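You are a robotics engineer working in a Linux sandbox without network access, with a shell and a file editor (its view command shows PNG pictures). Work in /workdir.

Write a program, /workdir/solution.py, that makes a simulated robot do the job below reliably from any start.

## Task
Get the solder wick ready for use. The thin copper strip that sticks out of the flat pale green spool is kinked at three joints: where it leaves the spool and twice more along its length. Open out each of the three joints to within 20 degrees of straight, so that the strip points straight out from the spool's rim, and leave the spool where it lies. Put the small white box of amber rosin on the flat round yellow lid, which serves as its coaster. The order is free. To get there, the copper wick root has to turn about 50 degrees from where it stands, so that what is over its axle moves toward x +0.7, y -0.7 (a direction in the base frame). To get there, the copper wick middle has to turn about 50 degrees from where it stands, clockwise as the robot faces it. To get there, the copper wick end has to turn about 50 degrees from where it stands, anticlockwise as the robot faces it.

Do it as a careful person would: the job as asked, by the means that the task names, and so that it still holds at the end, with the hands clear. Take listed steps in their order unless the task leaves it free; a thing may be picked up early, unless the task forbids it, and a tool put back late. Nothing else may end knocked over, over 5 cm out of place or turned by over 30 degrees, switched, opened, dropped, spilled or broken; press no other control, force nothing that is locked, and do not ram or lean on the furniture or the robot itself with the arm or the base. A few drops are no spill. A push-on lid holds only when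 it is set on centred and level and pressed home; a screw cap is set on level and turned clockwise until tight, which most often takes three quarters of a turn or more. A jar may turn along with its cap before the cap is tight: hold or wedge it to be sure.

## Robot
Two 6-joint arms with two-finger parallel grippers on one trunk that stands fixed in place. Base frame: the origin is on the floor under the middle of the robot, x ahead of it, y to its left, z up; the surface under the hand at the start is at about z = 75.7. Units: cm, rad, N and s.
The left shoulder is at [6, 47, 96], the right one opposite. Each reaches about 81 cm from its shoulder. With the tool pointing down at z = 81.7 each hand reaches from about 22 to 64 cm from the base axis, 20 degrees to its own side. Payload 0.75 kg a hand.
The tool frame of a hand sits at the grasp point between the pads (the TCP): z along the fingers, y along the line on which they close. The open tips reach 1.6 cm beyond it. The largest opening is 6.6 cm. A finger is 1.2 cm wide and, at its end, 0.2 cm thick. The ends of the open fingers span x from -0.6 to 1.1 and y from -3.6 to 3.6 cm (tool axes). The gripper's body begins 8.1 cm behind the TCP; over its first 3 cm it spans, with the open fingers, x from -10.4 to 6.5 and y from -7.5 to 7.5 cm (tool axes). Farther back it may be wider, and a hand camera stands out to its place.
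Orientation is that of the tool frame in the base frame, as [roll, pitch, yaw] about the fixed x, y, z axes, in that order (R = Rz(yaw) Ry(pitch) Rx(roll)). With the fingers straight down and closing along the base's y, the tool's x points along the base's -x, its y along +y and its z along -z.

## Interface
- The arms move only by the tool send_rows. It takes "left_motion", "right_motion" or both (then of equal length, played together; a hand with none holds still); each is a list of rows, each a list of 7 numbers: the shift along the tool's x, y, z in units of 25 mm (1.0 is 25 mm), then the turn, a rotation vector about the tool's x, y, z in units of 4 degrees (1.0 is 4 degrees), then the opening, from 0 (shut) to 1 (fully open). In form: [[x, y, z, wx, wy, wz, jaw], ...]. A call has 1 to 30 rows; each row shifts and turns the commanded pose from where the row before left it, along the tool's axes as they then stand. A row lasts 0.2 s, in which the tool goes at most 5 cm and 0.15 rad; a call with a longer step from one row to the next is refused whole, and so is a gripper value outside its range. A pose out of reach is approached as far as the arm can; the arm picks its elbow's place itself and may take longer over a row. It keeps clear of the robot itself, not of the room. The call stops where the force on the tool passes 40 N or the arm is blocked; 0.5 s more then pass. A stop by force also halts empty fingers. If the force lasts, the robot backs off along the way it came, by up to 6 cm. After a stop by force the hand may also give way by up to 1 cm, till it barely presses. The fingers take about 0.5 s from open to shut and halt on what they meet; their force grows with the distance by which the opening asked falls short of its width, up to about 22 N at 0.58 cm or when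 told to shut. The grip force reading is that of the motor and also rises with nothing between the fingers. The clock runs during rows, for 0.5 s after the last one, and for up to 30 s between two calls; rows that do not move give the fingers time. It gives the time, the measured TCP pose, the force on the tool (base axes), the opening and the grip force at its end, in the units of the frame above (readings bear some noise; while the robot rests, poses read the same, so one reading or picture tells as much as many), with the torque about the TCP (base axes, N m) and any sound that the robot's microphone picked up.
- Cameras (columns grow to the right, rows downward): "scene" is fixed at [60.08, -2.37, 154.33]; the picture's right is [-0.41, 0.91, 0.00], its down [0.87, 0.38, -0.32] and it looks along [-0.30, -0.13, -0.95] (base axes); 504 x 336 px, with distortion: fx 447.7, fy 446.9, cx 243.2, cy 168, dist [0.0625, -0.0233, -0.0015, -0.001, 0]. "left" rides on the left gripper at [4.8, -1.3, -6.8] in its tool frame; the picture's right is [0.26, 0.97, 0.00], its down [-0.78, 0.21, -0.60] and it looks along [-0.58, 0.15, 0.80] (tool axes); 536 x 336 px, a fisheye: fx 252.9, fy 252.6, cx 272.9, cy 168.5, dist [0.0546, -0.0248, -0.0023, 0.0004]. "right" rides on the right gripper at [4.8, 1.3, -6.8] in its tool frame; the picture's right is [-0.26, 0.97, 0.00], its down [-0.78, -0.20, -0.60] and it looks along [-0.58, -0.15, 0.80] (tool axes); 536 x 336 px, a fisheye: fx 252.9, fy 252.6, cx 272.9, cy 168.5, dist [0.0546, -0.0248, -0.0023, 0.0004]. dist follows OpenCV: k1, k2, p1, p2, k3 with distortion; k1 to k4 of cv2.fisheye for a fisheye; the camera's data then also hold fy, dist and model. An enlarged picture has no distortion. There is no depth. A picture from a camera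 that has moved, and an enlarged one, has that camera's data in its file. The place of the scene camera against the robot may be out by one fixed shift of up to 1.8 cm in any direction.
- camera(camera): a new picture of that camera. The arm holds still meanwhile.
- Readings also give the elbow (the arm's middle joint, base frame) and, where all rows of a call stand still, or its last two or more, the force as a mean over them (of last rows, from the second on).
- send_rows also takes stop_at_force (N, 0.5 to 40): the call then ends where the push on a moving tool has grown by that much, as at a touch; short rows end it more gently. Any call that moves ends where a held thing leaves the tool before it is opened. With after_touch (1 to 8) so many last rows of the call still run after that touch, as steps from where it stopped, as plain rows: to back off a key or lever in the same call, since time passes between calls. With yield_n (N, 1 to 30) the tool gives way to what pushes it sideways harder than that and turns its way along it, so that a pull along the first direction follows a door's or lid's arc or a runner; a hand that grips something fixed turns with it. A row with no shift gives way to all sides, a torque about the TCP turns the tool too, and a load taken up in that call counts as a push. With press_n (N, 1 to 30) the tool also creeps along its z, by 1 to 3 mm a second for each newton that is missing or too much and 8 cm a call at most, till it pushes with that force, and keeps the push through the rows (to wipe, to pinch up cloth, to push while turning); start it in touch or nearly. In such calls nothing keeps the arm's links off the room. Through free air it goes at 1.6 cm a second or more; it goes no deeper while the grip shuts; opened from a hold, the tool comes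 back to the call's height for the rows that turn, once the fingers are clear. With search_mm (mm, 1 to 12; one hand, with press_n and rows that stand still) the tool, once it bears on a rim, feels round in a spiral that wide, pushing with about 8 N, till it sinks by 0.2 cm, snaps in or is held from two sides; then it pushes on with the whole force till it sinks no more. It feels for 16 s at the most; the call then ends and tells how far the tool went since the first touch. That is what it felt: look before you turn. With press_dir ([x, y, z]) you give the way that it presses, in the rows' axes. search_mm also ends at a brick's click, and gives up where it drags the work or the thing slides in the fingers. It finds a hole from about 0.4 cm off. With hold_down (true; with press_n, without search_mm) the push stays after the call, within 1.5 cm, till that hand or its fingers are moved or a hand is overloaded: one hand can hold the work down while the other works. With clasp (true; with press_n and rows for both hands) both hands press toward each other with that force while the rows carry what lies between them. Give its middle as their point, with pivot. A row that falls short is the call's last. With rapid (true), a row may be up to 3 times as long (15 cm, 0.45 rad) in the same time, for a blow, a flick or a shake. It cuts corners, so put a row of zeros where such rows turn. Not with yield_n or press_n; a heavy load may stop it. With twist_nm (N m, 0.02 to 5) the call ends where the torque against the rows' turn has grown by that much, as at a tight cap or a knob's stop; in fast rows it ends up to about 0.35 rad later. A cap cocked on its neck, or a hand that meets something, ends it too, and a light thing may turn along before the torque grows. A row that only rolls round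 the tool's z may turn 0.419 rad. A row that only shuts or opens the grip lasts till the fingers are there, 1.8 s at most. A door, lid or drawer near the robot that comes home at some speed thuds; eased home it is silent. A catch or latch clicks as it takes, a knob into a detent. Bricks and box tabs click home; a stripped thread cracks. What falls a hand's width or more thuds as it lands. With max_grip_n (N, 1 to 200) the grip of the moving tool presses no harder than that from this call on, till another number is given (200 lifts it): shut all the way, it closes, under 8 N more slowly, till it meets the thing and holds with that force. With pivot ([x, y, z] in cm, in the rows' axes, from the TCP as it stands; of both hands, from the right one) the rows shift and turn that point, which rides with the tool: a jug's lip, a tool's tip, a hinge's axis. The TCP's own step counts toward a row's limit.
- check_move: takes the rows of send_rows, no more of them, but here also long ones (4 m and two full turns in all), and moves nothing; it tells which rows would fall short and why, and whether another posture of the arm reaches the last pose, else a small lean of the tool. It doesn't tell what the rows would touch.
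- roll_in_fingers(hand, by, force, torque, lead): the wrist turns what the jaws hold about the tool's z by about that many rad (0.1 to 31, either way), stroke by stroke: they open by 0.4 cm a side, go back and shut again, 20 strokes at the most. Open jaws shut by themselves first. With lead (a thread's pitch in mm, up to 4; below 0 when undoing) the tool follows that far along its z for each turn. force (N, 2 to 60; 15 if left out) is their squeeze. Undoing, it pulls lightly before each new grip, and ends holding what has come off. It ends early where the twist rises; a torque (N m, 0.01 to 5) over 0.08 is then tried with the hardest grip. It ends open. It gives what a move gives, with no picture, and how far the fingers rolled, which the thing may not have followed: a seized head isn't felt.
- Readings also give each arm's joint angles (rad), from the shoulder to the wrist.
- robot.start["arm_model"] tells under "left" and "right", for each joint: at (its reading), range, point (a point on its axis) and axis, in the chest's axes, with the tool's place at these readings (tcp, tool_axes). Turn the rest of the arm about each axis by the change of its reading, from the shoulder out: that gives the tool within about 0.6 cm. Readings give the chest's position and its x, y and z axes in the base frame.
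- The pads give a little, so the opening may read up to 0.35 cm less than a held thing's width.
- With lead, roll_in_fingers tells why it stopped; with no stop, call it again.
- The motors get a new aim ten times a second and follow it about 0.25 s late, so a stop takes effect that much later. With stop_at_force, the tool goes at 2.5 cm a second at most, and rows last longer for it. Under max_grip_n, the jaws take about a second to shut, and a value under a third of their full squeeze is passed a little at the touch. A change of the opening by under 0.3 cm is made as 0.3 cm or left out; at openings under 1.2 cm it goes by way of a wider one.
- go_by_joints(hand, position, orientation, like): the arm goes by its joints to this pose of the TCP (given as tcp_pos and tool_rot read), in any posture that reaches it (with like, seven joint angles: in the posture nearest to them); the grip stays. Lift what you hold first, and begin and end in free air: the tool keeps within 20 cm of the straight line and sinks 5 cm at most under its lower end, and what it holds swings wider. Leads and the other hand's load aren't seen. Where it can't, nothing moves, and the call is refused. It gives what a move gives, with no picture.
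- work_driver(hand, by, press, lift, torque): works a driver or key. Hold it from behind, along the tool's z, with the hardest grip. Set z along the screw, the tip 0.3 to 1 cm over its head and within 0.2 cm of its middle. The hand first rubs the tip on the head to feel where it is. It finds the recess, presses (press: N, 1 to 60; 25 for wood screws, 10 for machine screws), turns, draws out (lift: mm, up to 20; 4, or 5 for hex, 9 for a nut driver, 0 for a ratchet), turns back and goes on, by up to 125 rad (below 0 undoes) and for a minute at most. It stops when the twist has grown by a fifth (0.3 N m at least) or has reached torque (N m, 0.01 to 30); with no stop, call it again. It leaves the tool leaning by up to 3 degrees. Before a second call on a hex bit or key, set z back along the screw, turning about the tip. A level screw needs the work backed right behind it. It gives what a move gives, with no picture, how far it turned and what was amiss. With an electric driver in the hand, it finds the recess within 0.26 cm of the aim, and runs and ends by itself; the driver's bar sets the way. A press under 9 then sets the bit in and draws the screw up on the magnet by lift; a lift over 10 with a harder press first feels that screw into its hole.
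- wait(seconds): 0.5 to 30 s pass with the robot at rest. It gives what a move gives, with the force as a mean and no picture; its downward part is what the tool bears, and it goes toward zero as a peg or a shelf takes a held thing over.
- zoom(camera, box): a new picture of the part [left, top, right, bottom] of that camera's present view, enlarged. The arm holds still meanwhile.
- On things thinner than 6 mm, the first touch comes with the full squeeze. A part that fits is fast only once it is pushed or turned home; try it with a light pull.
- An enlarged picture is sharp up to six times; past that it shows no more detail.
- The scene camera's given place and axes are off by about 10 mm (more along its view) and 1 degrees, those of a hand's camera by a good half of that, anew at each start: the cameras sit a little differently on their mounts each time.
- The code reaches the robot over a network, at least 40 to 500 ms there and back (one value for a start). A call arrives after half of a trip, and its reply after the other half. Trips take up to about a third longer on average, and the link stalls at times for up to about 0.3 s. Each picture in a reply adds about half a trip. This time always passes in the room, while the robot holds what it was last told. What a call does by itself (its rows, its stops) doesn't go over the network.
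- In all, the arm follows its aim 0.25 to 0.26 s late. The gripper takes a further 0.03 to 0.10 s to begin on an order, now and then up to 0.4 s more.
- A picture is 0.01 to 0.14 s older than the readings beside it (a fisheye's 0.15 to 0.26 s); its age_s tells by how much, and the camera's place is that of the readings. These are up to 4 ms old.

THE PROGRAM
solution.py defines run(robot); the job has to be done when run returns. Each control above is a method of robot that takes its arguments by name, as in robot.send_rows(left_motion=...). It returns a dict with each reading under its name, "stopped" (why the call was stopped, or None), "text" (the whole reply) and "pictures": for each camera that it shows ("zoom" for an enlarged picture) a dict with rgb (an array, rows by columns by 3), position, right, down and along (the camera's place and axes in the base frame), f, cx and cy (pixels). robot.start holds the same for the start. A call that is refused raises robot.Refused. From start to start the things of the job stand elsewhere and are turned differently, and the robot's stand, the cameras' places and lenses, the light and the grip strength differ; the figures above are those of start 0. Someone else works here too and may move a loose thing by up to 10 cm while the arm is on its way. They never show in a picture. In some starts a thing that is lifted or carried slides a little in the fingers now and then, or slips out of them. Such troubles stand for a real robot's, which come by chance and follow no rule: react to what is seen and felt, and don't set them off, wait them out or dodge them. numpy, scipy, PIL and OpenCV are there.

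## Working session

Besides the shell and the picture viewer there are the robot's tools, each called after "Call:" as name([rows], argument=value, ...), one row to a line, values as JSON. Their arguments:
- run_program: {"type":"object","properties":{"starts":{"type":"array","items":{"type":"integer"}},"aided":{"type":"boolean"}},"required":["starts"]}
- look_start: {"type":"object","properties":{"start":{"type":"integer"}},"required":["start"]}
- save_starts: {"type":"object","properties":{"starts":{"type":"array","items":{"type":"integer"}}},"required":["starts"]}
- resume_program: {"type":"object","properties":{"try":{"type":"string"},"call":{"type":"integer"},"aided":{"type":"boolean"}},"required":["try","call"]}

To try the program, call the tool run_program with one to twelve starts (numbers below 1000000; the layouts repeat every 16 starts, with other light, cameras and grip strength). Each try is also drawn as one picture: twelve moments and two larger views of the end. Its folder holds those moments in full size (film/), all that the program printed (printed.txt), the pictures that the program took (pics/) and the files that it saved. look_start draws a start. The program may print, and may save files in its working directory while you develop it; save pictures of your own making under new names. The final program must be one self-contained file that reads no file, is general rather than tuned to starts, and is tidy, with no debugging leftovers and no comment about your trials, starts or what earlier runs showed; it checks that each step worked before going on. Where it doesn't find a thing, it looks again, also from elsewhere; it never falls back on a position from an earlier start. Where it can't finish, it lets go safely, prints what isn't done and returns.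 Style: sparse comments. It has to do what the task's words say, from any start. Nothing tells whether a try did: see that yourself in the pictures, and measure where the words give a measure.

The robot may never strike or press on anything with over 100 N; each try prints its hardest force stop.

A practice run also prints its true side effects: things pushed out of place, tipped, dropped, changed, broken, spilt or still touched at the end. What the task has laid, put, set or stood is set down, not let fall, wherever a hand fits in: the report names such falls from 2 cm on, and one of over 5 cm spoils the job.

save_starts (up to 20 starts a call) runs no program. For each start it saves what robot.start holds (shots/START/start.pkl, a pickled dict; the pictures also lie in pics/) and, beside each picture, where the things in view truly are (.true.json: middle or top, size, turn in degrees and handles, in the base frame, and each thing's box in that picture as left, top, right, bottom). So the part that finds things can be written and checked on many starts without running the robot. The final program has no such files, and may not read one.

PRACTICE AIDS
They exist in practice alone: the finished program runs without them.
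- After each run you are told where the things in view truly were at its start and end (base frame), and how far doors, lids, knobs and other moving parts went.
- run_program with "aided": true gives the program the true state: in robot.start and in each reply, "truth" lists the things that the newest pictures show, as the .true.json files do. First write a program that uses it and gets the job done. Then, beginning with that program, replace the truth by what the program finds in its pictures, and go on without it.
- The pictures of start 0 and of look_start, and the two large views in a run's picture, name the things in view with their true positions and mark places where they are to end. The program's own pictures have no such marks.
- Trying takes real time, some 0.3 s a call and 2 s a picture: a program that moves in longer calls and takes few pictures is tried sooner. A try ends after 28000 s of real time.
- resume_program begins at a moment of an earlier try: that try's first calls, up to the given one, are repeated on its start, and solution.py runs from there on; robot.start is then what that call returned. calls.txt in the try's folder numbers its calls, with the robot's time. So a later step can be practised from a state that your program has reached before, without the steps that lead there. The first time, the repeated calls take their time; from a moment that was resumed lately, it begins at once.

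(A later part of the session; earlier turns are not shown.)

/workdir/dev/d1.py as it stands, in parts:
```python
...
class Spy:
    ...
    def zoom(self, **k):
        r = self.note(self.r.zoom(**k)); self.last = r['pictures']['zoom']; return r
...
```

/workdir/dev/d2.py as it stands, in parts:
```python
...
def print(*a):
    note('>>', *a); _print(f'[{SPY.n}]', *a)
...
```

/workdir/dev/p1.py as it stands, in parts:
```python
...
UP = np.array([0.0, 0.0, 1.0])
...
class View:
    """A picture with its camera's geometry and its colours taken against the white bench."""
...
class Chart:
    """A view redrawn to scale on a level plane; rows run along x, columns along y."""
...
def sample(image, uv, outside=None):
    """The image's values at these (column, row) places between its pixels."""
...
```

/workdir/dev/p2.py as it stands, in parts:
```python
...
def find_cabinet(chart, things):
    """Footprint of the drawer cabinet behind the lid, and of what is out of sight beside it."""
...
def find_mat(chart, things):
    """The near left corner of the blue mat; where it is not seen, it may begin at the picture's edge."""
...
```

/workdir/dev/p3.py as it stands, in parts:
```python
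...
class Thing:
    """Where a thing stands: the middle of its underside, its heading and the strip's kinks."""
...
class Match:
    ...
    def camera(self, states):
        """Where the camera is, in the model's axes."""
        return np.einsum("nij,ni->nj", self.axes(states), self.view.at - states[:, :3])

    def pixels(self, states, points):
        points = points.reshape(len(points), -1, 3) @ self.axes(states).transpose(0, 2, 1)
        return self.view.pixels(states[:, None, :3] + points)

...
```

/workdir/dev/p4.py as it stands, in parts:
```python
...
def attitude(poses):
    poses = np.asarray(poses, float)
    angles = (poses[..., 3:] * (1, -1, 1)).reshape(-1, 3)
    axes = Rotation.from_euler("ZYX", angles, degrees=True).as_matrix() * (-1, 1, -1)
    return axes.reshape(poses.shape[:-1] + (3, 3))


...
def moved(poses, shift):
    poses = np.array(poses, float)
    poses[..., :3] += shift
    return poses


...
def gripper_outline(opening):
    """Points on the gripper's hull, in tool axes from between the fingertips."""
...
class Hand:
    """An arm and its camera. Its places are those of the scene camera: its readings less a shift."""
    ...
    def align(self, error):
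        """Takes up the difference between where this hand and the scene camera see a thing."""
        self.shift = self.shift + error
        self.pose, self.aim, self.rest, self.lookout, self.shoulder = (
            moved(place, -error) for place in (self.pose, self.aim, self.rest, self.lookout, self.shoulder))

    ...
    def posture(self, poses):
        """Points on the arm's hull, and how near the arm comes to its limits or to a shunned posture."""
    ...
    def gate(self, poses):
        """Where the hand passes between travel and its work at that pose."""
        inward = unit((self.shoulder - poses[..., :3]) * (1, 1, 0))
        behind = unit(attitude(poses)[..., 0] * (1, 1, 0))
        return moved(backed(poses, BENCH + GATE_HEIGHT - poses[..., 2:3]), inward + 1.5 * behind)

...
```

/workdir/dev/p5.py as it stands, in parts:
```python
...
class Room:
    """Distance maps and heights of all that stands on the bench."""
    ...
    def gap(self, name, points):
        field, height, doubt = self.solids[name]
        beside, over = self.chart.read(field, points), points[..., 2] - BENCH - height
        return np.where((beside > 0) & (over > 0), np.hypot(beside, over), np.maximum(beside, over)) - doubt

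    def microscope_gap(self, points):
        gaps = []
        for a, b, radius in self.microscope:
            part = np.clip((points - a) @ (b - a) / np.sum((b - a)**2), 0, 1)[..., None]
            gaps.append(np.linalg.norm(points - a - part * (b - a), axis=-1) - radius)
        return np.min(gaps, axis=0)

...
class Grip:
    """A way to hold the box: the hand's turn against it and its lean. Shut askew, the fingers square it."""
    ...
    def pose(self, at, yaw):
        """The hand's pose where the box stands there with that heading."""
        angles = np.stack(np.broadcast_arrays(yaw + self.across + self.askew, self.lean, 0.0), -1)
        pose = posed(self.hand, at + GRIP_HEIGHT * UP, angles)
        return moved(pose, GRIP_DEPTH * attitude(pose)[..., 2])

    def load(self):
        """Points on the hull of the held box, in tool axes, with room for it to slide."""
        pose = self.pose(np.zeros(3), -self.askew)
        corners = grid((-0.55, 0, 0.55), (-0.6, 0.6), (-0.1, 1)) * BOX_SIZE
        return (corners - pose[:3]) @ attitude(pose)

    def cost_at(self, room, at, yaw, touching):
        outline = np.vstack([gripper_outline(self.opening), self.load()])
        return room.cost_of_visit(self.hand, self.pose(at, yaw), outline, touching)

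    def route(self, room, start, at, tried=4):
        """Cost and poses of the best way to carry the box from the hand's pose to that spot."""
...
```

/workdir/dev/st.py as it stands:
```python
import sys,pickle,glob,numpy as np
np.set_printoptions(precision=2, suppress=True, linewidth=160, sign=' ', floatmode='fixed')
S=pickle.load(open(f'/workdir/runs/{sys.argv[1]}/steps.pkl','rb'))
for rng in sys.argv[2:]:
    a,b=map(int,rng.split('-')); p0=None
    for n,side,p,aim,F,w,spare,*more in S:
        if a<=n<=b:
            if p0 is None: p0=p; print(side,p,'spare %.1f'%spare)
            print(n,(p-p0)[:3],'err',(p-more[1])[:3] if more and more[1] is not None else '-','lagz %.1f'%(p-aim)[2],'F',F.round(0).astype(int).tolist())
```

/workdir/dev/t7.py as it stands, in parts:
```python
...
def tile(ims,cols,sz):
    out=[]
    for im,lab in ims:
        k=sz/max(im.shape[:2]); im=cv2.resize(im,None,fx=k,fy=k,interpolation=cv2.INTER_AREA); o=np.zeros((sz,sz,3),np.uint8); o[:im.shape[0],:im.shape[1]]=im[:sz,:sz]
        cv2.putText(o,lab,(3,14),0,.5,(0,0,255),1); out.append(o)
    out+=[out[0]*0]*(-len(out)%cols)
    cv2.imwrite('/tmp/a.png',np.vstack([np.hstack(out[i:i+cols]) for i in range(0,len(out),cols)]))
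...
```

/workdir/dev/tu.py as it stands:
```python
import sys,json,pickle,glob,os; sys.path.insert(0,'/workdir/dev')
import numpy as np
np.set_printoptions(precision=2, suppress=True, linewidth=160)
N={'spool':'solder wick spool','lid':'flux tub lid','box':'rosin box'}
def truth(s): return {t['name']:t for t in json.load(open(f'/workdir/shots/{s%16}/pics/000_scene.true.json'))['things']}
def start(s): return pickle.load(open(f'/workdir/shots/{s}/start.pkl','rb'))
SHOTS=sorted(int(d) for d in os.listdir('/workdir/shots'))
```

View /workdir/runs/024_start144/film.png

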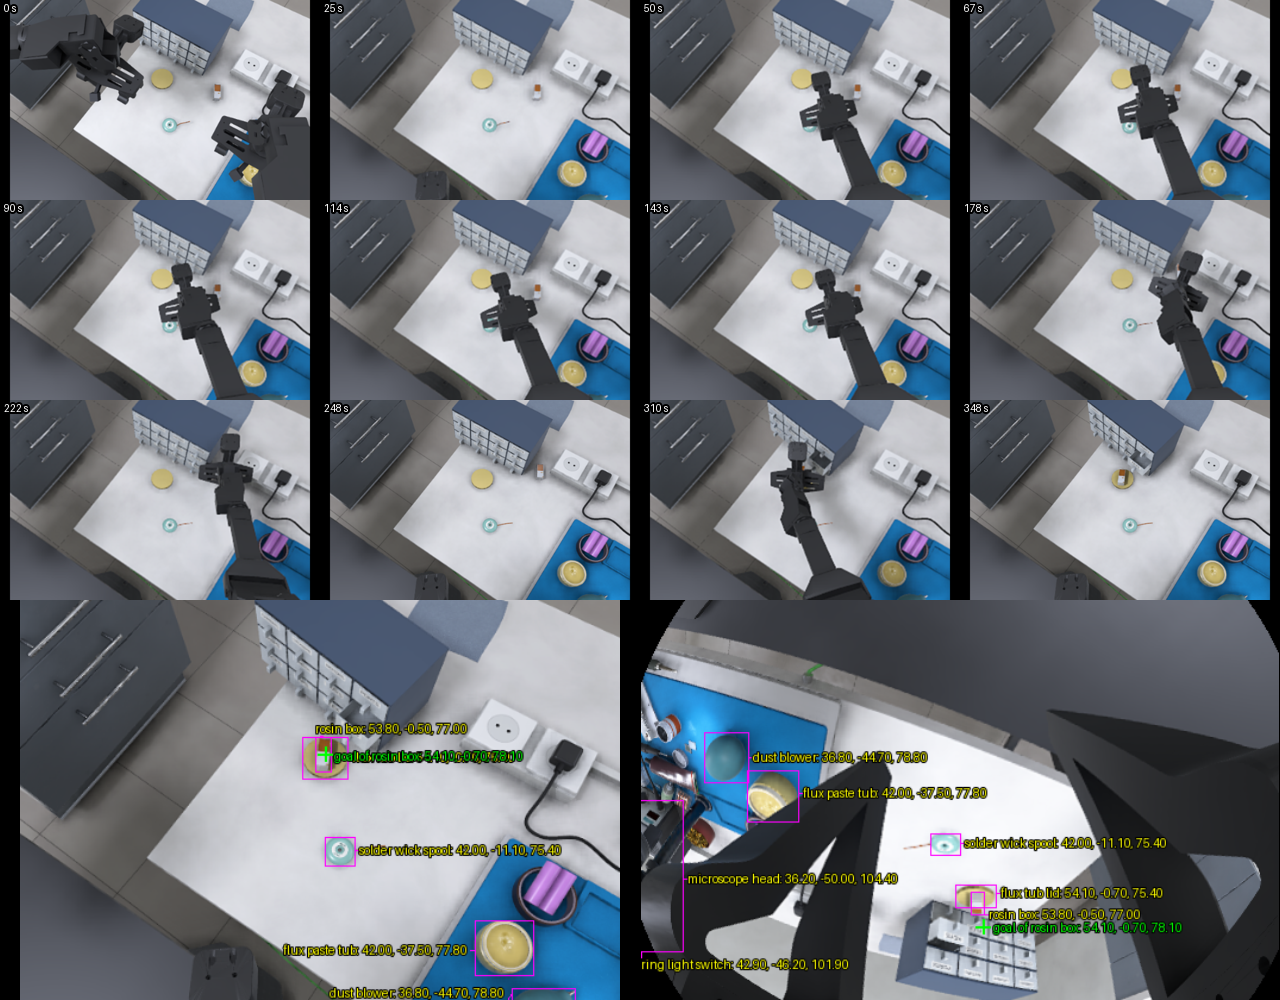

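```bash
cd /workdir/dev; python3 st.py 024_start144 133-162 166-222; sed -n 1,5p ../runs/024_start144/calls.txt; grep -n -E "^ *(18[0-9]|19[0-9]|20[0-9]) " ../runs/024_start144/calls.txt | cut -c1-100; ls ../runs/024_start144/pics | tail -50
```

```text
right [ 60.63 -19.05  84.37  28.57  35.81   0.09] spare 11.5
134 [ 0.00  0.00  0.00] err - lagz 0.4 F [-18, -7, 5]
136 [ 1.03  0.51 -1.04] err [-0.15 -0.13 -0.24] lagz 0.2 F [-15, -9, 2]
137 [ 2.46  0.97 -1.67] err [ 0.10 -0.32 -0.08] lagz 0.1 F [-17, -10, 2]
138 [ 3.39  1.91 -2.31] err [-0.15 -0.02  0.07] lagz 0.2 F [-19, -11, 3]
139 [ 4.66  2.43 -3.22] err [-0.07 -0.14 -0.05] lagz 0.2 F [-21, -11, 2]
140 [ 4.68  2.48 -3.27] err - lagz 0.1 F [-19, -9, 3]
142 [ 5.01  2.73 -4.29] err [-0.13 -0.01  0.04] lagz 0.1 F [-19, -10, 4]
143 [ 5.48  2.82 -5.48] err [-0.13 -0.17 -0.08] lagz -0.0 F [-20, -9, 5]
144 [ 5.57  2.86 -5.46] err - lagz 0.0 F [-20, -10, 5]
146 [ 5.69  2.88 -5.88] err [-0.04 -0.07  0.06] lagz 0.1 F [-20, -10, 5]
147 [ 5.75  2.93 -6.45] err [-0.14 -0.11 -0.02] lagz 0.1 F [-19, -10, 5]
148 [ 5.94  2.99 -6.90] err [-0.10 -0.14 -0.00] lagz 0.1 F [-21, -10, 4]
149 [ 6.18  2.99 -7.31] err [-0.02 -0.22  0.07] lagz 0.2 F [-22, -12, 4]
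150 [ 6.50  3.04 -7.62] err [ 0.14 -0.26  0.24] lagz 0.4 F [-28, -17, 7]
151 [ 6.63  3.12 -7.72] err [ 0.12 -0.27  0.62] lagz 1.0 F [-29, -19, 14]
153 [ 6.63  3.21 -7.85] err [-0.20 -0.13 -0.67] lagz -1.8 F [25, 11, -10]
154 [ 6.67  3.18 -6.62] err [-0.16 -0.15 -0.19] lagz -2.5 F [-2, 0, -9]
155 [ 2.77  1.27  0.48] err - lagz -1.5 F [21, 10, -5]
156 [-48.50  -0.29  11.76] err - lagz -0.9 F [1, 2, -9]
162 [-48.41   0.12  12.32] err - lagz -0.3 F [2, 7, -4]
right [ 60.61 -19.29  86.22  27.48  42.80   0.21] spare 13.6
167 [ 0.00  0.00  0.00] err - lagz 1.4 F [-14, -6, 2]
169 [ 1.13  0.40 -1.32] err [-0.04 -0.18 -0.04] lagz 1.4 F [-13, -6, 4]
170 [ 2.23  1.07 -2.62] err [-0.11 -0.08 -0.06] lagz 1.5 F [-15, -9, 3]
171 [ 3.38  1.65 -3.81] err [-0.14 -0.08  0.03] lagz 1.6 F [-17, -8, 3]
172 [ 4.56  2.18 -5.16] err [-0.12 -0.13 -0.03] lagz 1.6 F [-17, -10, 4]
173 [ 4.63  2.22 -5.22] err - lagz 1.5 F [-16, -10, 4]
175 [ 4.76  2.47 -6.17] err [-0.12 -0.09  0.09] lagz 1.5 F [-16, -9, 5]
176 [ 5.04  2.81 -7.40] err [-0.10 -0.09 -0.08] lagz 1.4 F [-15, -10, 6]
177 [ 5.08  2.84 -7.38] err - lagz 1.5 F [-15, -9, 5]
179 [ 5.29  2.84 -7.82] err [-0.11 -0.12  0.08] lagz 1.5 F [-16, -8, 6]
180 [ 5.68  2.96 -8.43] err [-0.03 -0.12 -0.02] lagz 1.6 F [-19, -10, 5]
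181 [ 5.94  3.07 -8.99] err [-0.09 -0.13 -0.06] lagz 1.6 F [-19, -11, 5]
182 [ 6.23  3.20 -9.44] err [-0.11 -0.12  0.01] lagz 1.6 F [-20, -9, 6]
183 [  6.62   3.16 -10.04] err [-0.04 -0.27 -0.07] lagz 1.6 F [-18, -11, 6]
184 [  6.66   3.19 -10.03] err - lagz 1.6 F [-11, -6, 5]
185 [ 6.57  3.25 -9.86] err [-0.09  0.05 -0.50] lagz -1.2 F [17, 10, -11]
186 [ 6.57  3.21 -8.65] err [-0.10  0.01  0.05] lagz -1.2 F [16, 8, -9]
187 [ 6.53  3.12 -8.21] err [-0.13 -0.07 -0.17] lagz -1.3 F [14, 8, -11]
188 [ 6.58  3.21 -7.32] err [-0.08  0.01  0.06] lagz -1.3 F [18, 10, -10]
189 [ 6.58  3.22 -6.64] err [-0.08  0.02  0.08] lagz -1.2 F [19, 11, -10]
190 [ 4.75  4.40 -6.50] err [ 0.12  0.09  0.15] lagz -1.2 F [20, 13, -8]
191 [ 2.79  5.33 -6.64] err [ 0.11 -0.08  0.03] lagz -1.1 F [20, 12, -9]
192 [ 1.09  5.89 -6.69] err [ 0.37 -0.63 -0.01] lagz -1.1 F [19, 10, -8]
193 [-0.58  6.55 -6.69] err [ 0.65 -1.06 -0.00] lagz -1.1 F [16, 5, -10]
194 [-3.26  8.76 -6.70] err [-0.07  0.05 -0.00] lagz -0.9 F [14, 5, -10]
195 [-5.20  9.79 -6.73] err [-0.06 -0.02 -0.02] lagz -0.9 F [14, 5, -9]
196 [-7.63 11.94 -6.57] err [-0.54  1.04  0.15] lagz -0.7 F [13, 12, -9]
197 [-7.23 10.88 -6.69] err [-0.13 -0.03  0.03] lagz -0.7 F [12, 14, -10]
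198 [-6.69 12.66 -6.61] err [-0.05 -0.09  0.09] lagz 1.5 F [-10, -12, 6]
199 [-6.20 14.49 -6.79] err [-0.16 -0.14 -0.09] lagz 1.5 F [-11, -14, 5]
200 [-5.40 16.15 -6.75] err [ 0.04 -0.35 -0.03] lagz 1.5 F [-13, -14, 4]
201 [-5.09 18.53 -6.78] err [-0.24  0.16 -0.06] lagz 1.4 F [-14, -17, 4]
202 [-5.08 18.56 -6.79] err - lagz 1.4 F [-14, -16, 4]
205 [-5.62 18.35 -7.13] err [ 0.14  0.16 -0.34] lagz -1.3 F [15, 18, -9]
206 [-5.72 18.30 -7.18] err [-0.08 -0.02  0.20] lagz 1.8 F [-3, -4, 5]
207 [-5.72 18.26 -7.52] err [-0.08 -0.06 -0.09] lagz 1.7 F [-4, -4, 6]
208 [-5.71 18.27 -7.64] err [-0.05 -0.03  0.13] lagz 1.8 F [-1, -2, 5]
209 [-5.89 18.34 -8.01] err [-0.22  0.05 -0.12] lagz 1.7 F [-6, -5, 4]
210 [-5.71 18.47 -8.08] err [-0.02  0.20  0.18] lagz 1.4 F [-12, -16, 6]
211 [-5.55 18.22 -8.22] err [ 0.15 -0.04  0.11] lagz 2.0 F [2, 3, 5]
212 [-5.55 18.19 -8.48] err [ 0.16 -0.05 -0.01] lagz 2.0 F [2, 4, 4]
213 [-5.65 18.20 -8.82] err [ 0.07 -0.03 -0.08] lagz 1.9 F [1, 1, 3]
214 [-5.63 18.56 -8.77] err [ 0.12  0.36  0.30] lagz 1.7 F [0, 0, 5]
215 [-5.73 18.10 -9.20] err [ 0.01 -0.10 -0.18] lagz -0.7 F [13, 18, -8]
216 [-5.56 18.07 -9.17] err [ 0.19 -0.13  0.27] lagz 1.8 F [-11, -12, 8]
217 [-5.52 18.14 -9.19] err [ 0.23 -0.05  0.24] lagz 2.6 F [-2, -6, 8]
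218 [-5.51 18.13 -9.19] err [ 0.25 -0.07  0.25] lagz 2.8 F [6, 6, 8]
219 [-5.63 18.02 -9.18] err - lagz -0.7 F [14, 16, -10]
220 [-5.69 17.91 -9.28] err - lagz -0.8 F [12, 14, -9]
221 [-5.79 17.78 -9.04] err [-0.10 -0.13 -0.51] lagz -1.1 F [12, 16, -11]
222 [-5.84 17.76 -7.90] err [-0.15 -0.15 -0.13] lagz -1.3 F [10, 11, -10]
1 3.7 s send_rows
2 7.5 s send_rows
3 7.8 s camera
4 8.3 s zoom
5 9.3 s zoom
180:180 277.0 s send_rows
181:181 278.2 s send_rows
182:182 279.4 s send_rows
183:183 280.6 s send_rows
184:184 282.4 s send_rows
185:185 283.9 s send_rows
186:186 285.0 s send_rows
187:187 286.2 s send_rows
188:188 287.4 s send_rows
189:189 288.7 s send_rows
190:190 290.1 s send_rows
191:191 291.5 s send_rows
192:192 292.9 s send_rows
193:193 294.2 s send_rows
194:194 295.6 s send_rows
195:195 297.1 s send_rows
196:196 298.5 s send_rows
197:197 299.8 s send_rows
198:198 301.4 s send_rows
199:199 302.8 s send_rows
200:200 304.2 s send_rows
201:201 305.6 s send_rows
202:202 306.6 s send_rows
203:203 306.9 s zoom
204:204 308.1 s zoom
205:205 310.2 s send_rows
206:206 311.8 s send_rows
207:207 313.0 s send_rows
208:208 314.2 s send_rows
209:209 315.4 s send_rows
149_zoom.json
149_zoom.png
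155_scene.json
155_scene.png
156_zoom.json
156_zoom.png
157_zoom.json
157_zoom.png
158_zoom.json
158_zoom.png
161_zoom.json
161_zoom.png
167_zoom.json
167_zoom.png
172_zoom.json
172_zoom.png
185_scene.json
185_scene.png
186_zoom.json
186_zoom.png
187_zoom.json
187_zoom.png
188_zoom.json
188_zoom.png
192_scene.json
192_scene.png
193_zoom.json
193_zoom.png
194_zoom.json
194_zoom.png
195_zoom.json
195_zoom.png
197_zoom.json
197_zoom.png
204_zoom.json
204_zoom.png
208_zoom.json
208_zoom.png
235_zoom.json
235_zoom.png
236_zoom.json
236_zoom.png
265_scene.json
265_scene.png
266_zoom.json
266_zoom.png
267_zoom.json
267_zoom.png
268_zoom.json
268_zoom.png
```

```bash
cd /workdir/dev; cat t7.py | head -60
```

```text
from tu import *
import time
exec(''.join(open(f'/workdir/dev/p{i}.py').read() for i in (1,2,3,4,5)))
def tthing(d,name):
    T=d['truth']; t=T[N[name]]; at=[*t['centre'][:2],t['foot_top_z'][0]]
    if name=='spool': return Thing(at,t['yaw']+45,[T.get('copper wick '+n,{'now':x})['now'] for n,x in (('root',50),('middle',-50),('end',50))])
    return Thing(at,t['yaw'])
def getview(d):
    if 'side' not in d: return View(d['pic'])
    h=Hand.__new__(Hand); h.pose,h.axes,h.camera_offset,h.width=d['pose'],d['axes'],d['offset'],d['width']
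    load=None
    if d['name']=='lid' and d['width']>1:
        b=tthing(d,'box'); w=d['width']; L=2.4 if w<3 else 1.0
        P=grid((-L-.5,L+.5),(-w/2-.2,w/2+.2),(-1.45-.4,1.1))@turn('z',d['pose'][3]).T-0.7*d['axes'][:,2]
        load=P@d['axes']
    return h.view(d['pic'],load)
def draw(v,m,name):
    im=v.rgb[:,:,::-1].copy(); im[v.hidden>0]=im[v.hidden>0]//2+np.uint8([60,0,0]); s=m.state[None]
    E={'lid':lambda:np.vstack([circle(LID_RADIUS,.05),circle(LID_RADIUS-.05,.87)]),'box':lambda:m.edges,'spool':lambda:np.vstack([circle(r,.8) for r in LABEL_RADII]+[pieces(strip_joints(np.diff(m.state[6:],prepend=0)),1)])}[name]()
    P=m.pixels(s,E[None])[0].reshape(-1,2,2)
    for a,b in P: cv2.line(im,tuple((a*16).astype(int)),tuple((b*16).astype(int)),(255,0,255),1,cv2.LINE_AA,4)
    if name=='spool':
        for a in P[-3:].reshape(-1,2): cv2.circle(im,tuple(a.astype(int)),3,(255,255,0),1)
    return im
def tile(ims,cols,sz):
    out=[]
    for im,lab in ims:
        k=sz/max(im.shape[:2]); im=cv2.resize(im,None,fx=k,fy=k,interpolation=cv2.INTER_AREA); o=np.zeros((sz,sz,3),np.uint8); o[:im.shape[0],:im.shape[1]]=im[:sz,:sz]
        cv2.putText(o,lab,(3,14),0,.5,(0,0,255),1); out.append(o)
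    out+=[out[0]*0]*(-len(out)%cols)
    cv2.imwrite('/tmp/a.png',np.vstack([np.hstack(out[i:i+cols]) for i in range(0,len(out),cols)]))
RUNS=['010_start0','010_start3']+[f'013_start{s}' for s in (2,8,12,13,15,26)]
if __name__=='__main__':
  name=sys.argv[1]; kinds=sys.argv[2].split(','); ims=[]
  for r in (RUNS if len(sys.argv)<4 else [RUNS[int(k)] for k in sys.argv[3].split(',')]):
    L=pickle.load(open(f'/workdir/runs/{r}/log.pkl','rb'))
    for i,d in enumerate(L):
        if d['name']!=name or d['kind'] not in kinds: continue
        v=getview(d); g=tthing(d,name); t=time.time(); sc='side' not in d
        th,m={'lid':lambda:measure_lid(v,g,1.3),'box':lambda:measure_box(v,g,1.3,60 if sc else 5),'spool':lambda:measure_spool(v,g,1.3,60 if sc else 5)}[name]()
        print(r[9:],i,d['kind'][:5],th.at-g.at,'tilt',m.state[4:6].round(1),'q %.2f'%m.quality,*(['yaw %.1f'%wrap(th.yaw-g.yaw)] if name!='lid' else []),*(['%.2f'%m.strip,(th.kinks-g.kinks).round(0)] if name=='spool' else []),*(['%.1fs'%(time.time()-t)] if not ims else []))
        ims.append((draw(v,m,name),f"{r[9:]} {i} {d['kind']}"))
  tile(ims[:24],6 if len(ims)>12 else 4,290 if len(ims)>12 else 420)
```

```bash
cd /workdir/dev; cat > t23.py <<'E'
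from t7 import *
from PIL import Image
d='/workdir/runs/024_start144'
def pic(f):
    p=json.load(open(f'{d}/pics/{f}.json')); p['rgb']=np.array(Image.open(f'{d}/pics/{f}.png'))[...,:3]; return p
f=sorted(glob.glob(d+'/pics/*_scene.json'))[1].split('/')[-1][:-5]
v=View(pic(f)); ch=Chart(v,(47,0,75),(37,50),0.25)
th={'spool':Thing([42.83,-10.3,75],-45),'lid':Thing([54.96,.31,75]),'box':Thing([60.1,-17.3,75],27)}
cab=find_cabinet(ch,th); P=ch.points[cab]; print(P.min(0),P.max(0), find_mat(ch,th))
ims=[]
for f in ('192_scene','265_scene'):
    v=View(pic(f)); ch=Chart(v,(62,-5,75),(20,25),0.07)
    im=sample(v.rgb,v.pixels(ch.points),0.01).astype(np.uint8)[...,::-1].copy()
    a=((P.min(0)-ch.corner)/ch.cell).astype(int); b=((P.max(0)-ch.corner)/ch.cell).astype(int)
    cv2.rectangle(im,(a[1],a[0]),(b[1],b[0]),(0,0,255),1)
    ims.append((im,f))
for f in ('167_zoom','172_zoom','204_zoom','208_zoom','235_zoom','236_zoom'): ims.append((pic(f)['rgb'][...,::-1].copy(),f))
tile(ims[:2],2,715); cv2.imwrite('/tmp/b.png',cv2.imread('/tmp/a.png')[:580]); tile(ims[2:],3,400)
E
python3 t23.py
```

```text
[ 62.25 -50.    75.  ] [84. 50. 75.] [ 30.65 -30.51  75.  ]
```

View /tmp/b.png

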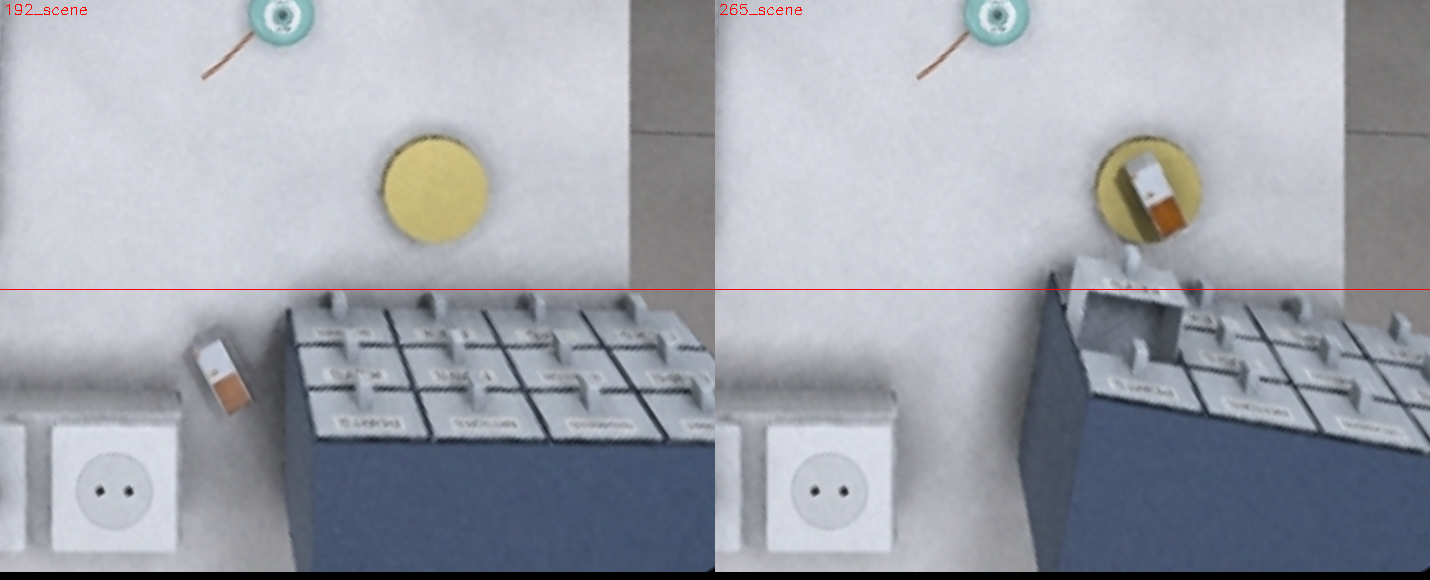

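View /tmp/a.png

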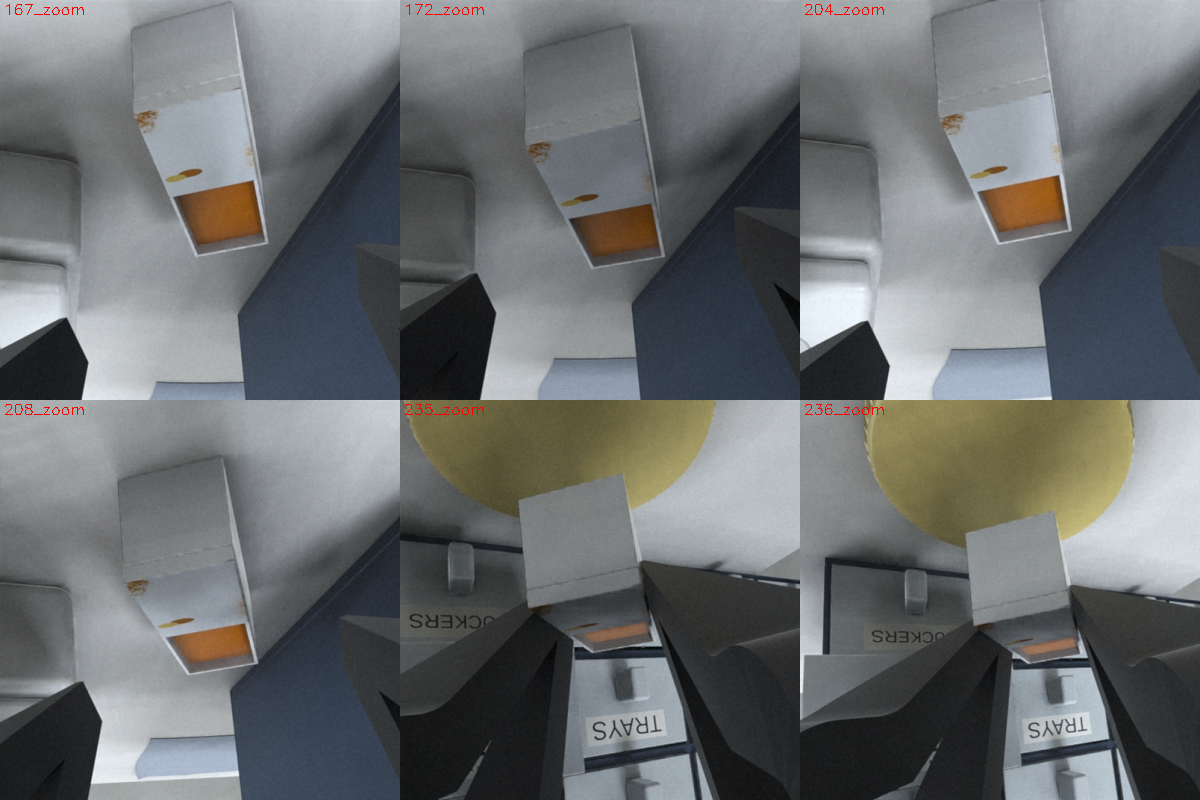

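```bash
cd /workdir/dev; cat > t24.py <<'E'
from t7 import *
from PIL import Image
d='/workdir/runs/024_start144'
def pic(f):
    p=json.load(open(f'{d}/pics/{f}.json')); p['rgb']=np.array(Image.open(f'{d}/pics/{f}.png'))[...,:3]; return p
f=sorted(glob.glob(d+'/pics/*_scene.json'))[1].split('/')[-1][:-5]
v=View(pic(f)); ch=Chart(v,(47,0,75),(37,50),0.25)
th={'spool':Thing([42.83,-10.3,75],-45,(-4,2,0)),'lid':Thing([54.96,.31,75]),'box':Thing([67.08,-14.58,75],28)}
cab=find_cabinet(ch,th); row=cab[int((65-10)/.25)]; ys=ch.points[0,:,1]; print(ys[np.nonzero(np.diff(row.astype(int)))[0]])
room=Room(ch,cab,find_mat(ch,th),th)
class R: start=start(0)
h=Hand(R,'right'); S=pickle.load(open(d+'/steps.pkl','rb'))
if __name__=='__main__':
  for n,side,p,aim,F,w,spare,*more in S:
    sh=np.array([-0.01,-1.12,0.81]) if n<166 else np.array([0.37,-1.41,0.66])
    if n in (143,149,151,183,*range(189,202)):
        q=moved(p,-sh); O=gripper_outline(w); P=q[:3]+O@attitude(q).T; g=room.gap('cabinet',P)
        print(n,q,'cab %.1f'%g.min(),O[g.argmin()],'mic %.1f'%room.microscope_gap(h.posture(p)[0]-sh).min())
  h.align(np.array([-0.01,-1.12,0.81]))
  for g in (Grip(h,0,0,36),Grip(h,0,10,30),Grip(h,0,0,42)):
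    p=g.pose(th['box'].at,28); gate=h.gate(p); print(g.lean,g.askew,g.cost,g.cost_at(room,th['box'].at,28,['box']),g.route(room,p,th['lid'].at+.9*UP))
    W=np.linspace(h.rest,gate,27); print(room.microscope_gap(h.posture(W)[0]).min(-1), room.microscope_gap(h.posture(p)[0]).min(-1))
    k=room.microscope_gap(h.posture(W)[0]); print(k.argmin(-1)[-8:])
E
python3 t24.py; sed -n 158,163p ../runs/024_start144/calls.txt; cat ../shots/0/pics/*scene*.true.json | python3 -c "
import json,sys
T=json.load(sys.stdin); T=T.get('things',T) if isinstance(T,dict) else T
for t in T: print({k:v for k,v in t.items() if k in ('name','centre','size','yaw')})"
```

```text
[-46.   -10.5   18.5   43.25]
143 [ 66.12 -15.11  78.08  25.3   35.52   0.09] cab 0.2 [-2.41  5.51 -6.6 ] mic 3.9
149 [ 66.82 -14.94  76.25  24.67  35.52   0.21] cab -0.0 [-2.41  5.51 -6.6 ] mic 4.3
151 [ 67.28 -14.81  75.84  24.21  35.92   0.09] cab -0.1 [-2.41  5.41 -6.6 ] mic 4.5
183 [ 66.86 -14.72  75.51  24.56  42.17  -0.21] cab 0.0 [-2.41  5.51 -6.6 ] mic 4.5
189 [ 66.83 -14.66  78.91  24.79  42.11  -0.15] cab 1.4 [-2.41  3.92 -6.6 ] mic 4.0
190 [ 64.99 -13.48  79.06  24.73  42.28  -0.03] cab 0.8 [-1.66  2.83 -4.  ] mic 4.5
191 [ 63.03 -12.55  78.92  24.61  42.28   0.09] cab 0.4 [-0.79  1.56 -1.  ] mic 5.0
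192 [ 61.33 -12.    78.87  23.87  42.28  -0.03] cab 0.7 [-0.5   1.15  0.  ] mic 5.3
193 [ 59.66 -11.33  78.87  23.01  42.28  -0.21] cab 2.2 [-0.5  -1.15  0.  ] mic 5.8
194 [56.98 -9.13 78.85 23.58 42.11 -0.61] cab 4.0 [-0.5  -1.15  0.  ] mic 7.0
195 [55.04 -8.09 78.83 23.98 41.88 -0.61] cab 5.9 [-0.5  -1.15  0.  ] mic 7.6
196 [52.61 -5.94 78.99 25.19 42.4  -0.32] cab 8.2 [-10.8  -3.  -10.4] mic 8.7
197 [53.02 -7.01 78.86 23.7  42.17 -0.26] cab 7.8 [-10.8  -3.  -10.4] mic 8.3
198 [53.56 -5.22 78.95 23.98 42.23 -0.26] cab 7.4 [-0.5  -1.15  0.  ] mic 9.1
199 [54.05 -3.4  78.76 23.41 42.11 -0.09] cab 6.9 [-10.8  -3.  -10.4] mic 10.3
200 [54.84 -1.73 78.81 22.89 42.   -0.21] cab 6.1 [-0.5  -1.15  0.  ] mic 11.5
201 [55.15  0.65 78.77 23.18 42.11 -0.09] cab 5.8 [-0.5  -1.14  0.  ] mic 13.0
36 0 0.9936734693877551 4.682482892455015 (np.float64(1.5373938795926505), array([[ 67.44, -14.39,  78.78,  28.  ,  36.  ,   0.  ],
       [ 53.36,  -6.91,  78.78,  32.75,  36.  ,   0.  ],
       [ 55.29,   0.56,  78.78,  37.5 ,  36.  ,   0.  ]]))
[13.46 13.21 12.96 12.68 12.38 12.04 11.65 11.21 10.72 10.18  9.6   8.97  8.31  7.62  6.93  6.24  5.59  5.01  4.53  4.22  4.12  3.46  2.79  2.39  2.19  1.78
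  1.77] 4.3694253864870785
[9 9 6 6 6 3 3 0]
30 10 0.9024972233791475 9.586800860007452 (np.float64(3.262307611338785), array([[ 67.36, -14.36,  78.74,  38.  ,  30.  ,   0.  ],
       [ 53.28,  -6.9 ,  78.74,  42.75,  30.  ,   0.  ],
       [ 55.2 ,   0.57,  78.74,  47.5 ,  30.  ,   0.  ]]))
[13.46 13.2  12.92 12.62 12.28 11.89 11.46 10.96 10.42  9.82  9.17  8.48  7.76  7.03  6.3   5.6   4.96  4.43  4.08  3.95  3.1   2.36  1.94  1.64  1.3   1.15
  1.06] 4.178625050076313
[9 6 6 6 3 3 0 0]
42 0 2.7555612244897962 9.32834182802824 (np.float64(2.636392808472156), array([[ 67.49, -14.36,  78.83,  28.  ,  42.  ,   0.  ],
       [ 53.45,  -6.96,  78.83,  21.5 ,  42.  ,   0.  ],
       [ 55.41,   0.43,  78.83,  15.  ,  42.  ,   0.  ]]))
[13.46 13.23 12.99 12.75 12.48 12.18 11.84 11.45 11.02 10.53  9.98  9.39  8.75  8.07  7.36  6.63  5.9   5.2   4.57  4.04  3.68  3.55  3.23  2.49  2.03  1.92
  1.44] 4.038042885419668
[9 9 9 6 6 6 3 3]
158 231.7 s zoom
159 232.8 s zoom
160 233.5 s zoom
161 243.0 s send_rows
162 248.2 s send_rows
163 248.4 s camera
{'name': 'rosin box', 'centre': [59.2, -17.9, 76.1], 'size': [4.8, 2.0, 2.2], 'yaw': 27.0}
{'name': 'flux tub lid', 'centre': [54.0, -0.6, 75.4], 'size': [7.1, 7.1, 0.9], 'yaw': -90.0}
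{'name': 'ring light switch', 'centre': [42.9, -46.2, 102.3]}
{'name': 'microscope head', 'centre': [36.2, -50.0, 104.8]}
{'name': 'zoom knob', 'centre': [32.2, -52.3, 99.7]}
{'name': 'flux paste tub', 'centre': [42.0, -37.5, 77.8], 'size': [6.9, 6.9, 3.6], 'yaw': 105.0}
{'name': 'dust blower', 'centre': [36.8, -44.7, 78.8]}
{'name': 'solder wick spool', 'centre': [42.0, -11.0, 75.4], 'size': [4.6, 4.4, 0.8], 'yaw': -90.0}
{'name': 'microscope cord', 'centre': [58.3, -41.9, 85.1]}
{'name': 'battery cell pack', 'centre': [53.0, -39.3, 78.2], 'size': [4.4, 2.2, 6.5], 'yaw': -90.0}
{'name': 'heat tape roll', 'centre': [51.9, -39.5, 77.0], 'size': [8.4, 8.4, 2.0], 'yaw': -90.0}
{'name': 'grey chip', 'centre': [39.6, -54.2, 76.1], 'size': [1.5, 1.5, 0.1], 'yaw': -94.0}
{'name': 'green chip', 'centre': [40.8, -55.6, 76.1], 'size': [1.5, 1.5, 0.1], 'yaw': -94.0}
{'name': 'solder paste jar', 'centre': [36.6, -58.0, 77.5], 'size': [3.4, 3.4, 3.1], 'yaw': 10.0}
{'name': 'speakers drawer', 'centre': [68.3, 5.7, 86.1]}
{'name': 'motors drawer', 'centre': [68.3, -1.0, 86.1]}
```

```bash
cd /workdir; cp solution.py dev/solution_dev_024.py; cat > solution.py <<'E'
def run(robot):
    robot.camera(camera="scene")
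    robot.zoom(camera="scene", box=[180, 170, 380, 330])
    robot.camera(camera="right")
E
python3 - <<'E'
import cv2,numpy as np
a=[cv2.imread(f'/workdir/runs/024_start144/film/{f}.png') for f in ('08_222s','10_310s')]
print(a[0].shape); cv2.imwrite('/tmp/a.png',np.hstack(a))
E
```

```text
(400, 640, 3)
```

Call:
resume_program(try="024_start144", call=193)

```text
start 144: the program ran to its end; ended at 296 s after 3 calls; force stops 1, the hardest at 40 N; side effects: drawer keys was changed; rosin box is still touched; picture: runs/025_start144/film.png
truly, at the start (base frame, cm): rosin box middle [59.2, -17.9, 76.1], turned 27.0 degrees; flux tub lid middle [54.0, -0.6, 75.4], turned -90.0 degrees; microscope head middle [36.2, -50.0, 104.8], slid to -0.0 (shut -2.0, open 2.0); zoom knob middle [32.2, -52.3, 99.7], turned to 0.0 degrees (shut 0.0, open 270.0); flux paste tub middle [42.0, -37.5, 77.8], turned 105.0 degrees; dust blower middle [36.8, -44.7, 78.8]; solder wick spool middle [42.0, -11.0, 75.4], turned -90.0 degrees; microscope cord middle [58.3, -41.9, 85.1]; battery cell pack middle [53.0, -39.3, 78.2], turned -90.0 degrees; heat tape roll middle [51.9, -39.5, 77.0], turned -90.0 degrees; grey chip middle [39.6, -54.2, 76.1], turned -94.0 degrees; motors drawer middle [68.3, -1.0, 86.1], slid to 0.0 (shut 0.0, open 9.5); speakers drawer middle [68.3, 5.7, 86.1], slid to 0.0 (shut 0.0, open 9.5); green chip middle [40.8, -55.6, 76.1], turned -94.0 degrees; ports drawer middle [68.3, -7.7, 86.1], slid to 0.0 (shut 0.0, open 9.5); solder paste jar middle [36.6, -58.0, 77.5], turned 10.0 degrees
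truly, at the end (base frame, cm): copper wick root middle [43.7, -13.5, 75.2], turned to -9.2 degrees (shut -60.0, open 60.0); copper wick middle middle [44.9, -14.6, 75.0], turned to 8.8 degrees (shut -60.0, open 60.0); copper wick end middle [46.0, -15.9, 75.0], turned to 0.3 degrees (shut -60.0, open 60.0); rosin box middle [58.8, -11.9, 79.5], turned 27.0 degrees; flux tub lid middle [54.0, -0.6, 75.4], turned -90.0 degrees; keys drawer middle [66.6, -6.9, 81.4], slid to 1.35 (shut 0.0, open 9.5); suckers drawer middle [67.9, -7.0, 76.7], slid to 0.0 (shut 0.0, open 9.5); ports drawer middle [67.9, -7.0, 86.1], slid to 0.0 (shut 0.0, open 9.5); trays drawer middle [68.2, -0.3, 81.4], slid to 0.0 (shut 0.0, open 9.5); flex drawer middle [68.2, -0.3, 76.7], slid to 0.0 (shut 0.0, open 9.5); motors drawer middle [68.2, -0.3, 86.1], slid to 0.0 (shut 0.0, open 9.5); solder wick spool middle [42.0, -11.1, 75.4], turned -88.0 degrees; parts cabinet middle [69.2, 3.1, 82.2], turned -92.0 degrees; shields drawer middle [68.4, 6.4, 81.4], slid to 0.0 (shut 0.0, open 9.5); tips drawer middle [68.4, 6.4, 76.7], slid to 0.0 (shut 0.0, open 9.5); speakers drawer middle [68.4, 6.4, 86.1], slid to 0.0 (shut 0.0, open 9.5)
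truly, parts that move: microscope head slides from -20 (shut) to 20 (open) mm: -0 at the start, -3.6 to -0 on the way, -3.6 at the end; zoom knob turns from 0 (shut) to 270 (open) degrees: 0 at the start, 0 to 0 on the way, 0 at the end; motors drawer slides from 0 (shut) to 95 (open) mm: 0 at the start, 0 to 0 on the way, 0 at the end; speakers drawer slides from 0 (shut) to 95 (open) mm: 0 at the start, 0 to 0 on the way, 0 at the end; ports drawer slides from 0 (shut) to 95 (open) mm: 0 at the start, 0 to 0 on the way, 0 at the end; keys drawer slides from 0 (shut) to 95 (open) mm: 0 at the start, 0 to 13.5 on the way, 13.5 at the end; trays drawer slides from 0 (shut) to 95 (open) mm: 0 at the start, 0 to 0 on the way, 0 at the end; suckers drawer slides from 0 (shut) to 95 (open) mm: 0 at the start, 0 to 0 on the way, 0 at the end
```

```bash
cd /workdir; ls runs/025_start144/pics | tail -8; python3 - <<'E'
import cv2,numpy as np,glob
fs=sorted(glob.glob('/workdir/runs/025_start144/pics/*.png'))[-3:]
a=[cv2.imread(f) for f in fs]+[cv2.imread('/workdir/runs/024_start144/film/08_222s.png')]
a=[cv2.resize(i,(700,int(700*i.shape[0]/i.shape[1]))) for i in a]
H=max(i.shape[0] for i in a); a=[np.pad(i,((0,H-i.shape[0]),(0,0),(0,0))) for i in a]
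cv2.imwrite('/tmp/a.png',np.vstack([np.hstack(a[:2]),np.hstack(a[2:])]))
E
```

```text
228_scene.json
228_scene.png
229_zoom.json
229_zoom.png
230_right.json
230_right.png
```

View /tmp/a.png

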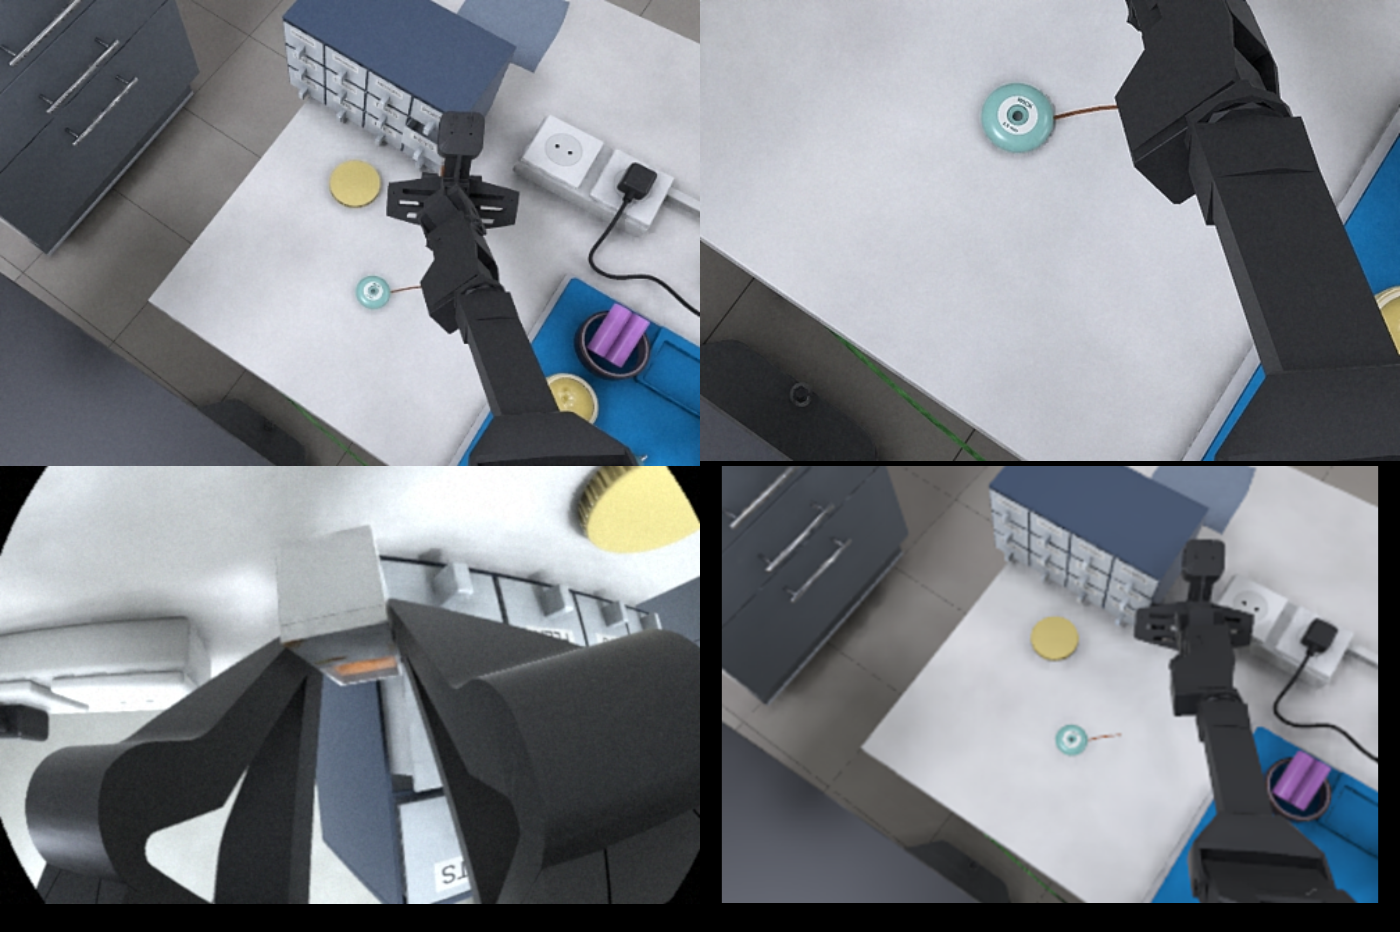

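```bash
cd /workdir; cat > solution.py <<'E'
def run(robot):
    robot.zoom(camera="scene", box=[180, 20, 400, 190])
    robot.camera(camera="right")
E
```

```text
(no output)
```

Call:
resume_program(try="024_start144", call=151)

```text
start 144: the program ran to its end; ended at 221 s after 2 calls; force stops 0; side effects: parts cabinet is still touched; picture: runs/026_start144/film.png
truly, at the start (base frame, cm): rosin box middle [59.2, -17.9, 76.1], turned 27.0 degrees; flux tub lid middle [54.0, -0.6, 75.4], turned -90.0 degrees; microscope head middle [36.2, -50.0, 104.8], slid to -0.0 (shut -2.0, open 2.0); zoom knob middle [32.2, -52.3, 99.7], turned to 0.0 degrees (shut 0.0, open 270.0); flux paste tub middle [42.0, -37.5, 77.8], turned 105.0 degrees; dust blower middle [36.8, -44.7, 78.8]; solder wick spool middle [42.0, -11.0, 75.4], turned -90.0 degrees; microscope cord middle [58.3, -41.9, 85.1]; battery cell pack middle [53.0, -39.3, 78.2], turned -90.0 degrees; heat tape roll middle [51.9, -39.5, 77.0], turned -90.0 degrees; grey chip middle [39.6, -54.2, 76.1], turned -94.0 degrees; motors drawer middle [68.3, -1.0, 86.1], slid to 0.0 (shut 0.0, open 9.5); speakers drawer middle [68.3, 5.7, 86.1], slid to 0.0 (shut 0.0, open 9.5); green chip middle [40.8, -55.6, 76.1], turned -94.0 degrees; ports drawer middle [68.3, -7.7, 86.1], slid to 0.0 (shut 0.0, open 9.5); solder paste jar middle [36.6, -58.0, 77.5], turned 10.0 degrees
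truly, at the end (base frame, cm): rosin box middle [66.1, -15.2, 76.1], turned 28.0 degrees; flux tub lid middle [54.0, -0.6, 75.4], turned -90.0 degrees; suckers drawer middle [68.3, -7.6, 76.7], slid to 0.0 (shut 0.0, open 9.5); keys drawer middle [68.3, -7.6, 81.4], slid to 0.0 (shut 0.0, open 9.5); ports drawer middle [68.3, -7.6, 86.1], slid to 0.0 (shut 0.0, open 9.5); flex drawer middle [68.3, -0.9, 76.7], slid to 0.0 (shut 0.0, open 9.5); trays drawer middle [68.3, -0.9, 81.4], slid to 0.0 (shut 0.0, open 9.5); motors drawer middle [68.3, -0.9, 86.1], slid to 0.0 (shut 0.0, open 9.5); microscope plug middle [72.5, -32.5, 79.2], turned -90.0 degrees; parts cabinet middle [69.2, 2.4, 82.2], turned -90.0 degrees; tips drawer middle [68.3, 5.8, 76.7], slid to 0.0 (shut 0.0, open 9.5); shields drawer middle [68.3, 5.8, 81.4], slid to 0.0 (shut 0.0, open 9.5); spare iron tip middle [64.7, 5.8, 75.9], turned 180.0 degrees; spare speaker middle [64.5, 5.8, 85.2], turned -90.0 degrees; speakers drawer middle [68.3, 5.8, 86.1], slid to 0.0 (shut 0.0, open 9.5); solder wick spool middle [42.0, -11.1, 75.4], turned -88.0 degrees
truly, parts that move: microscope head slides from -20 (shut) to 20 (open) mm: -0 at the start, -0 to -0 on the way, -0 at the end; zoom knob turns from 0 (shut) to 270 (open) degrees: 0 at the start, 0 to 0 on the way, 0 at the end; motors drawer slides from 0 (shut) to 95 (open) mm: 0 at the start, 0 to 0 on the way, 0 at the end; speakers drawer slides from 0 (shut) to 95 (open) mm: 0 at the start, 0 to 0 on the way, 0 at the end; ports drawer slides from 0 (shut) to 95 (open) mm: 0 at the start, 0 to 0 on the way, 0 at the end; keys drawer slides from 0 (shut) to 95 (open) mm: 0 at the start, 0 to 0 on the way, 0 at the end; trays drawer slides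 from 0 (shut) to 95 (open) mm: 0 at the start, 0 to 0 on the way, 0 at the end; suckers drawer slides from 0 (shut) to 95 (open) mm: 0 at the start, 0 to 0 on the way, 0 at the end
```

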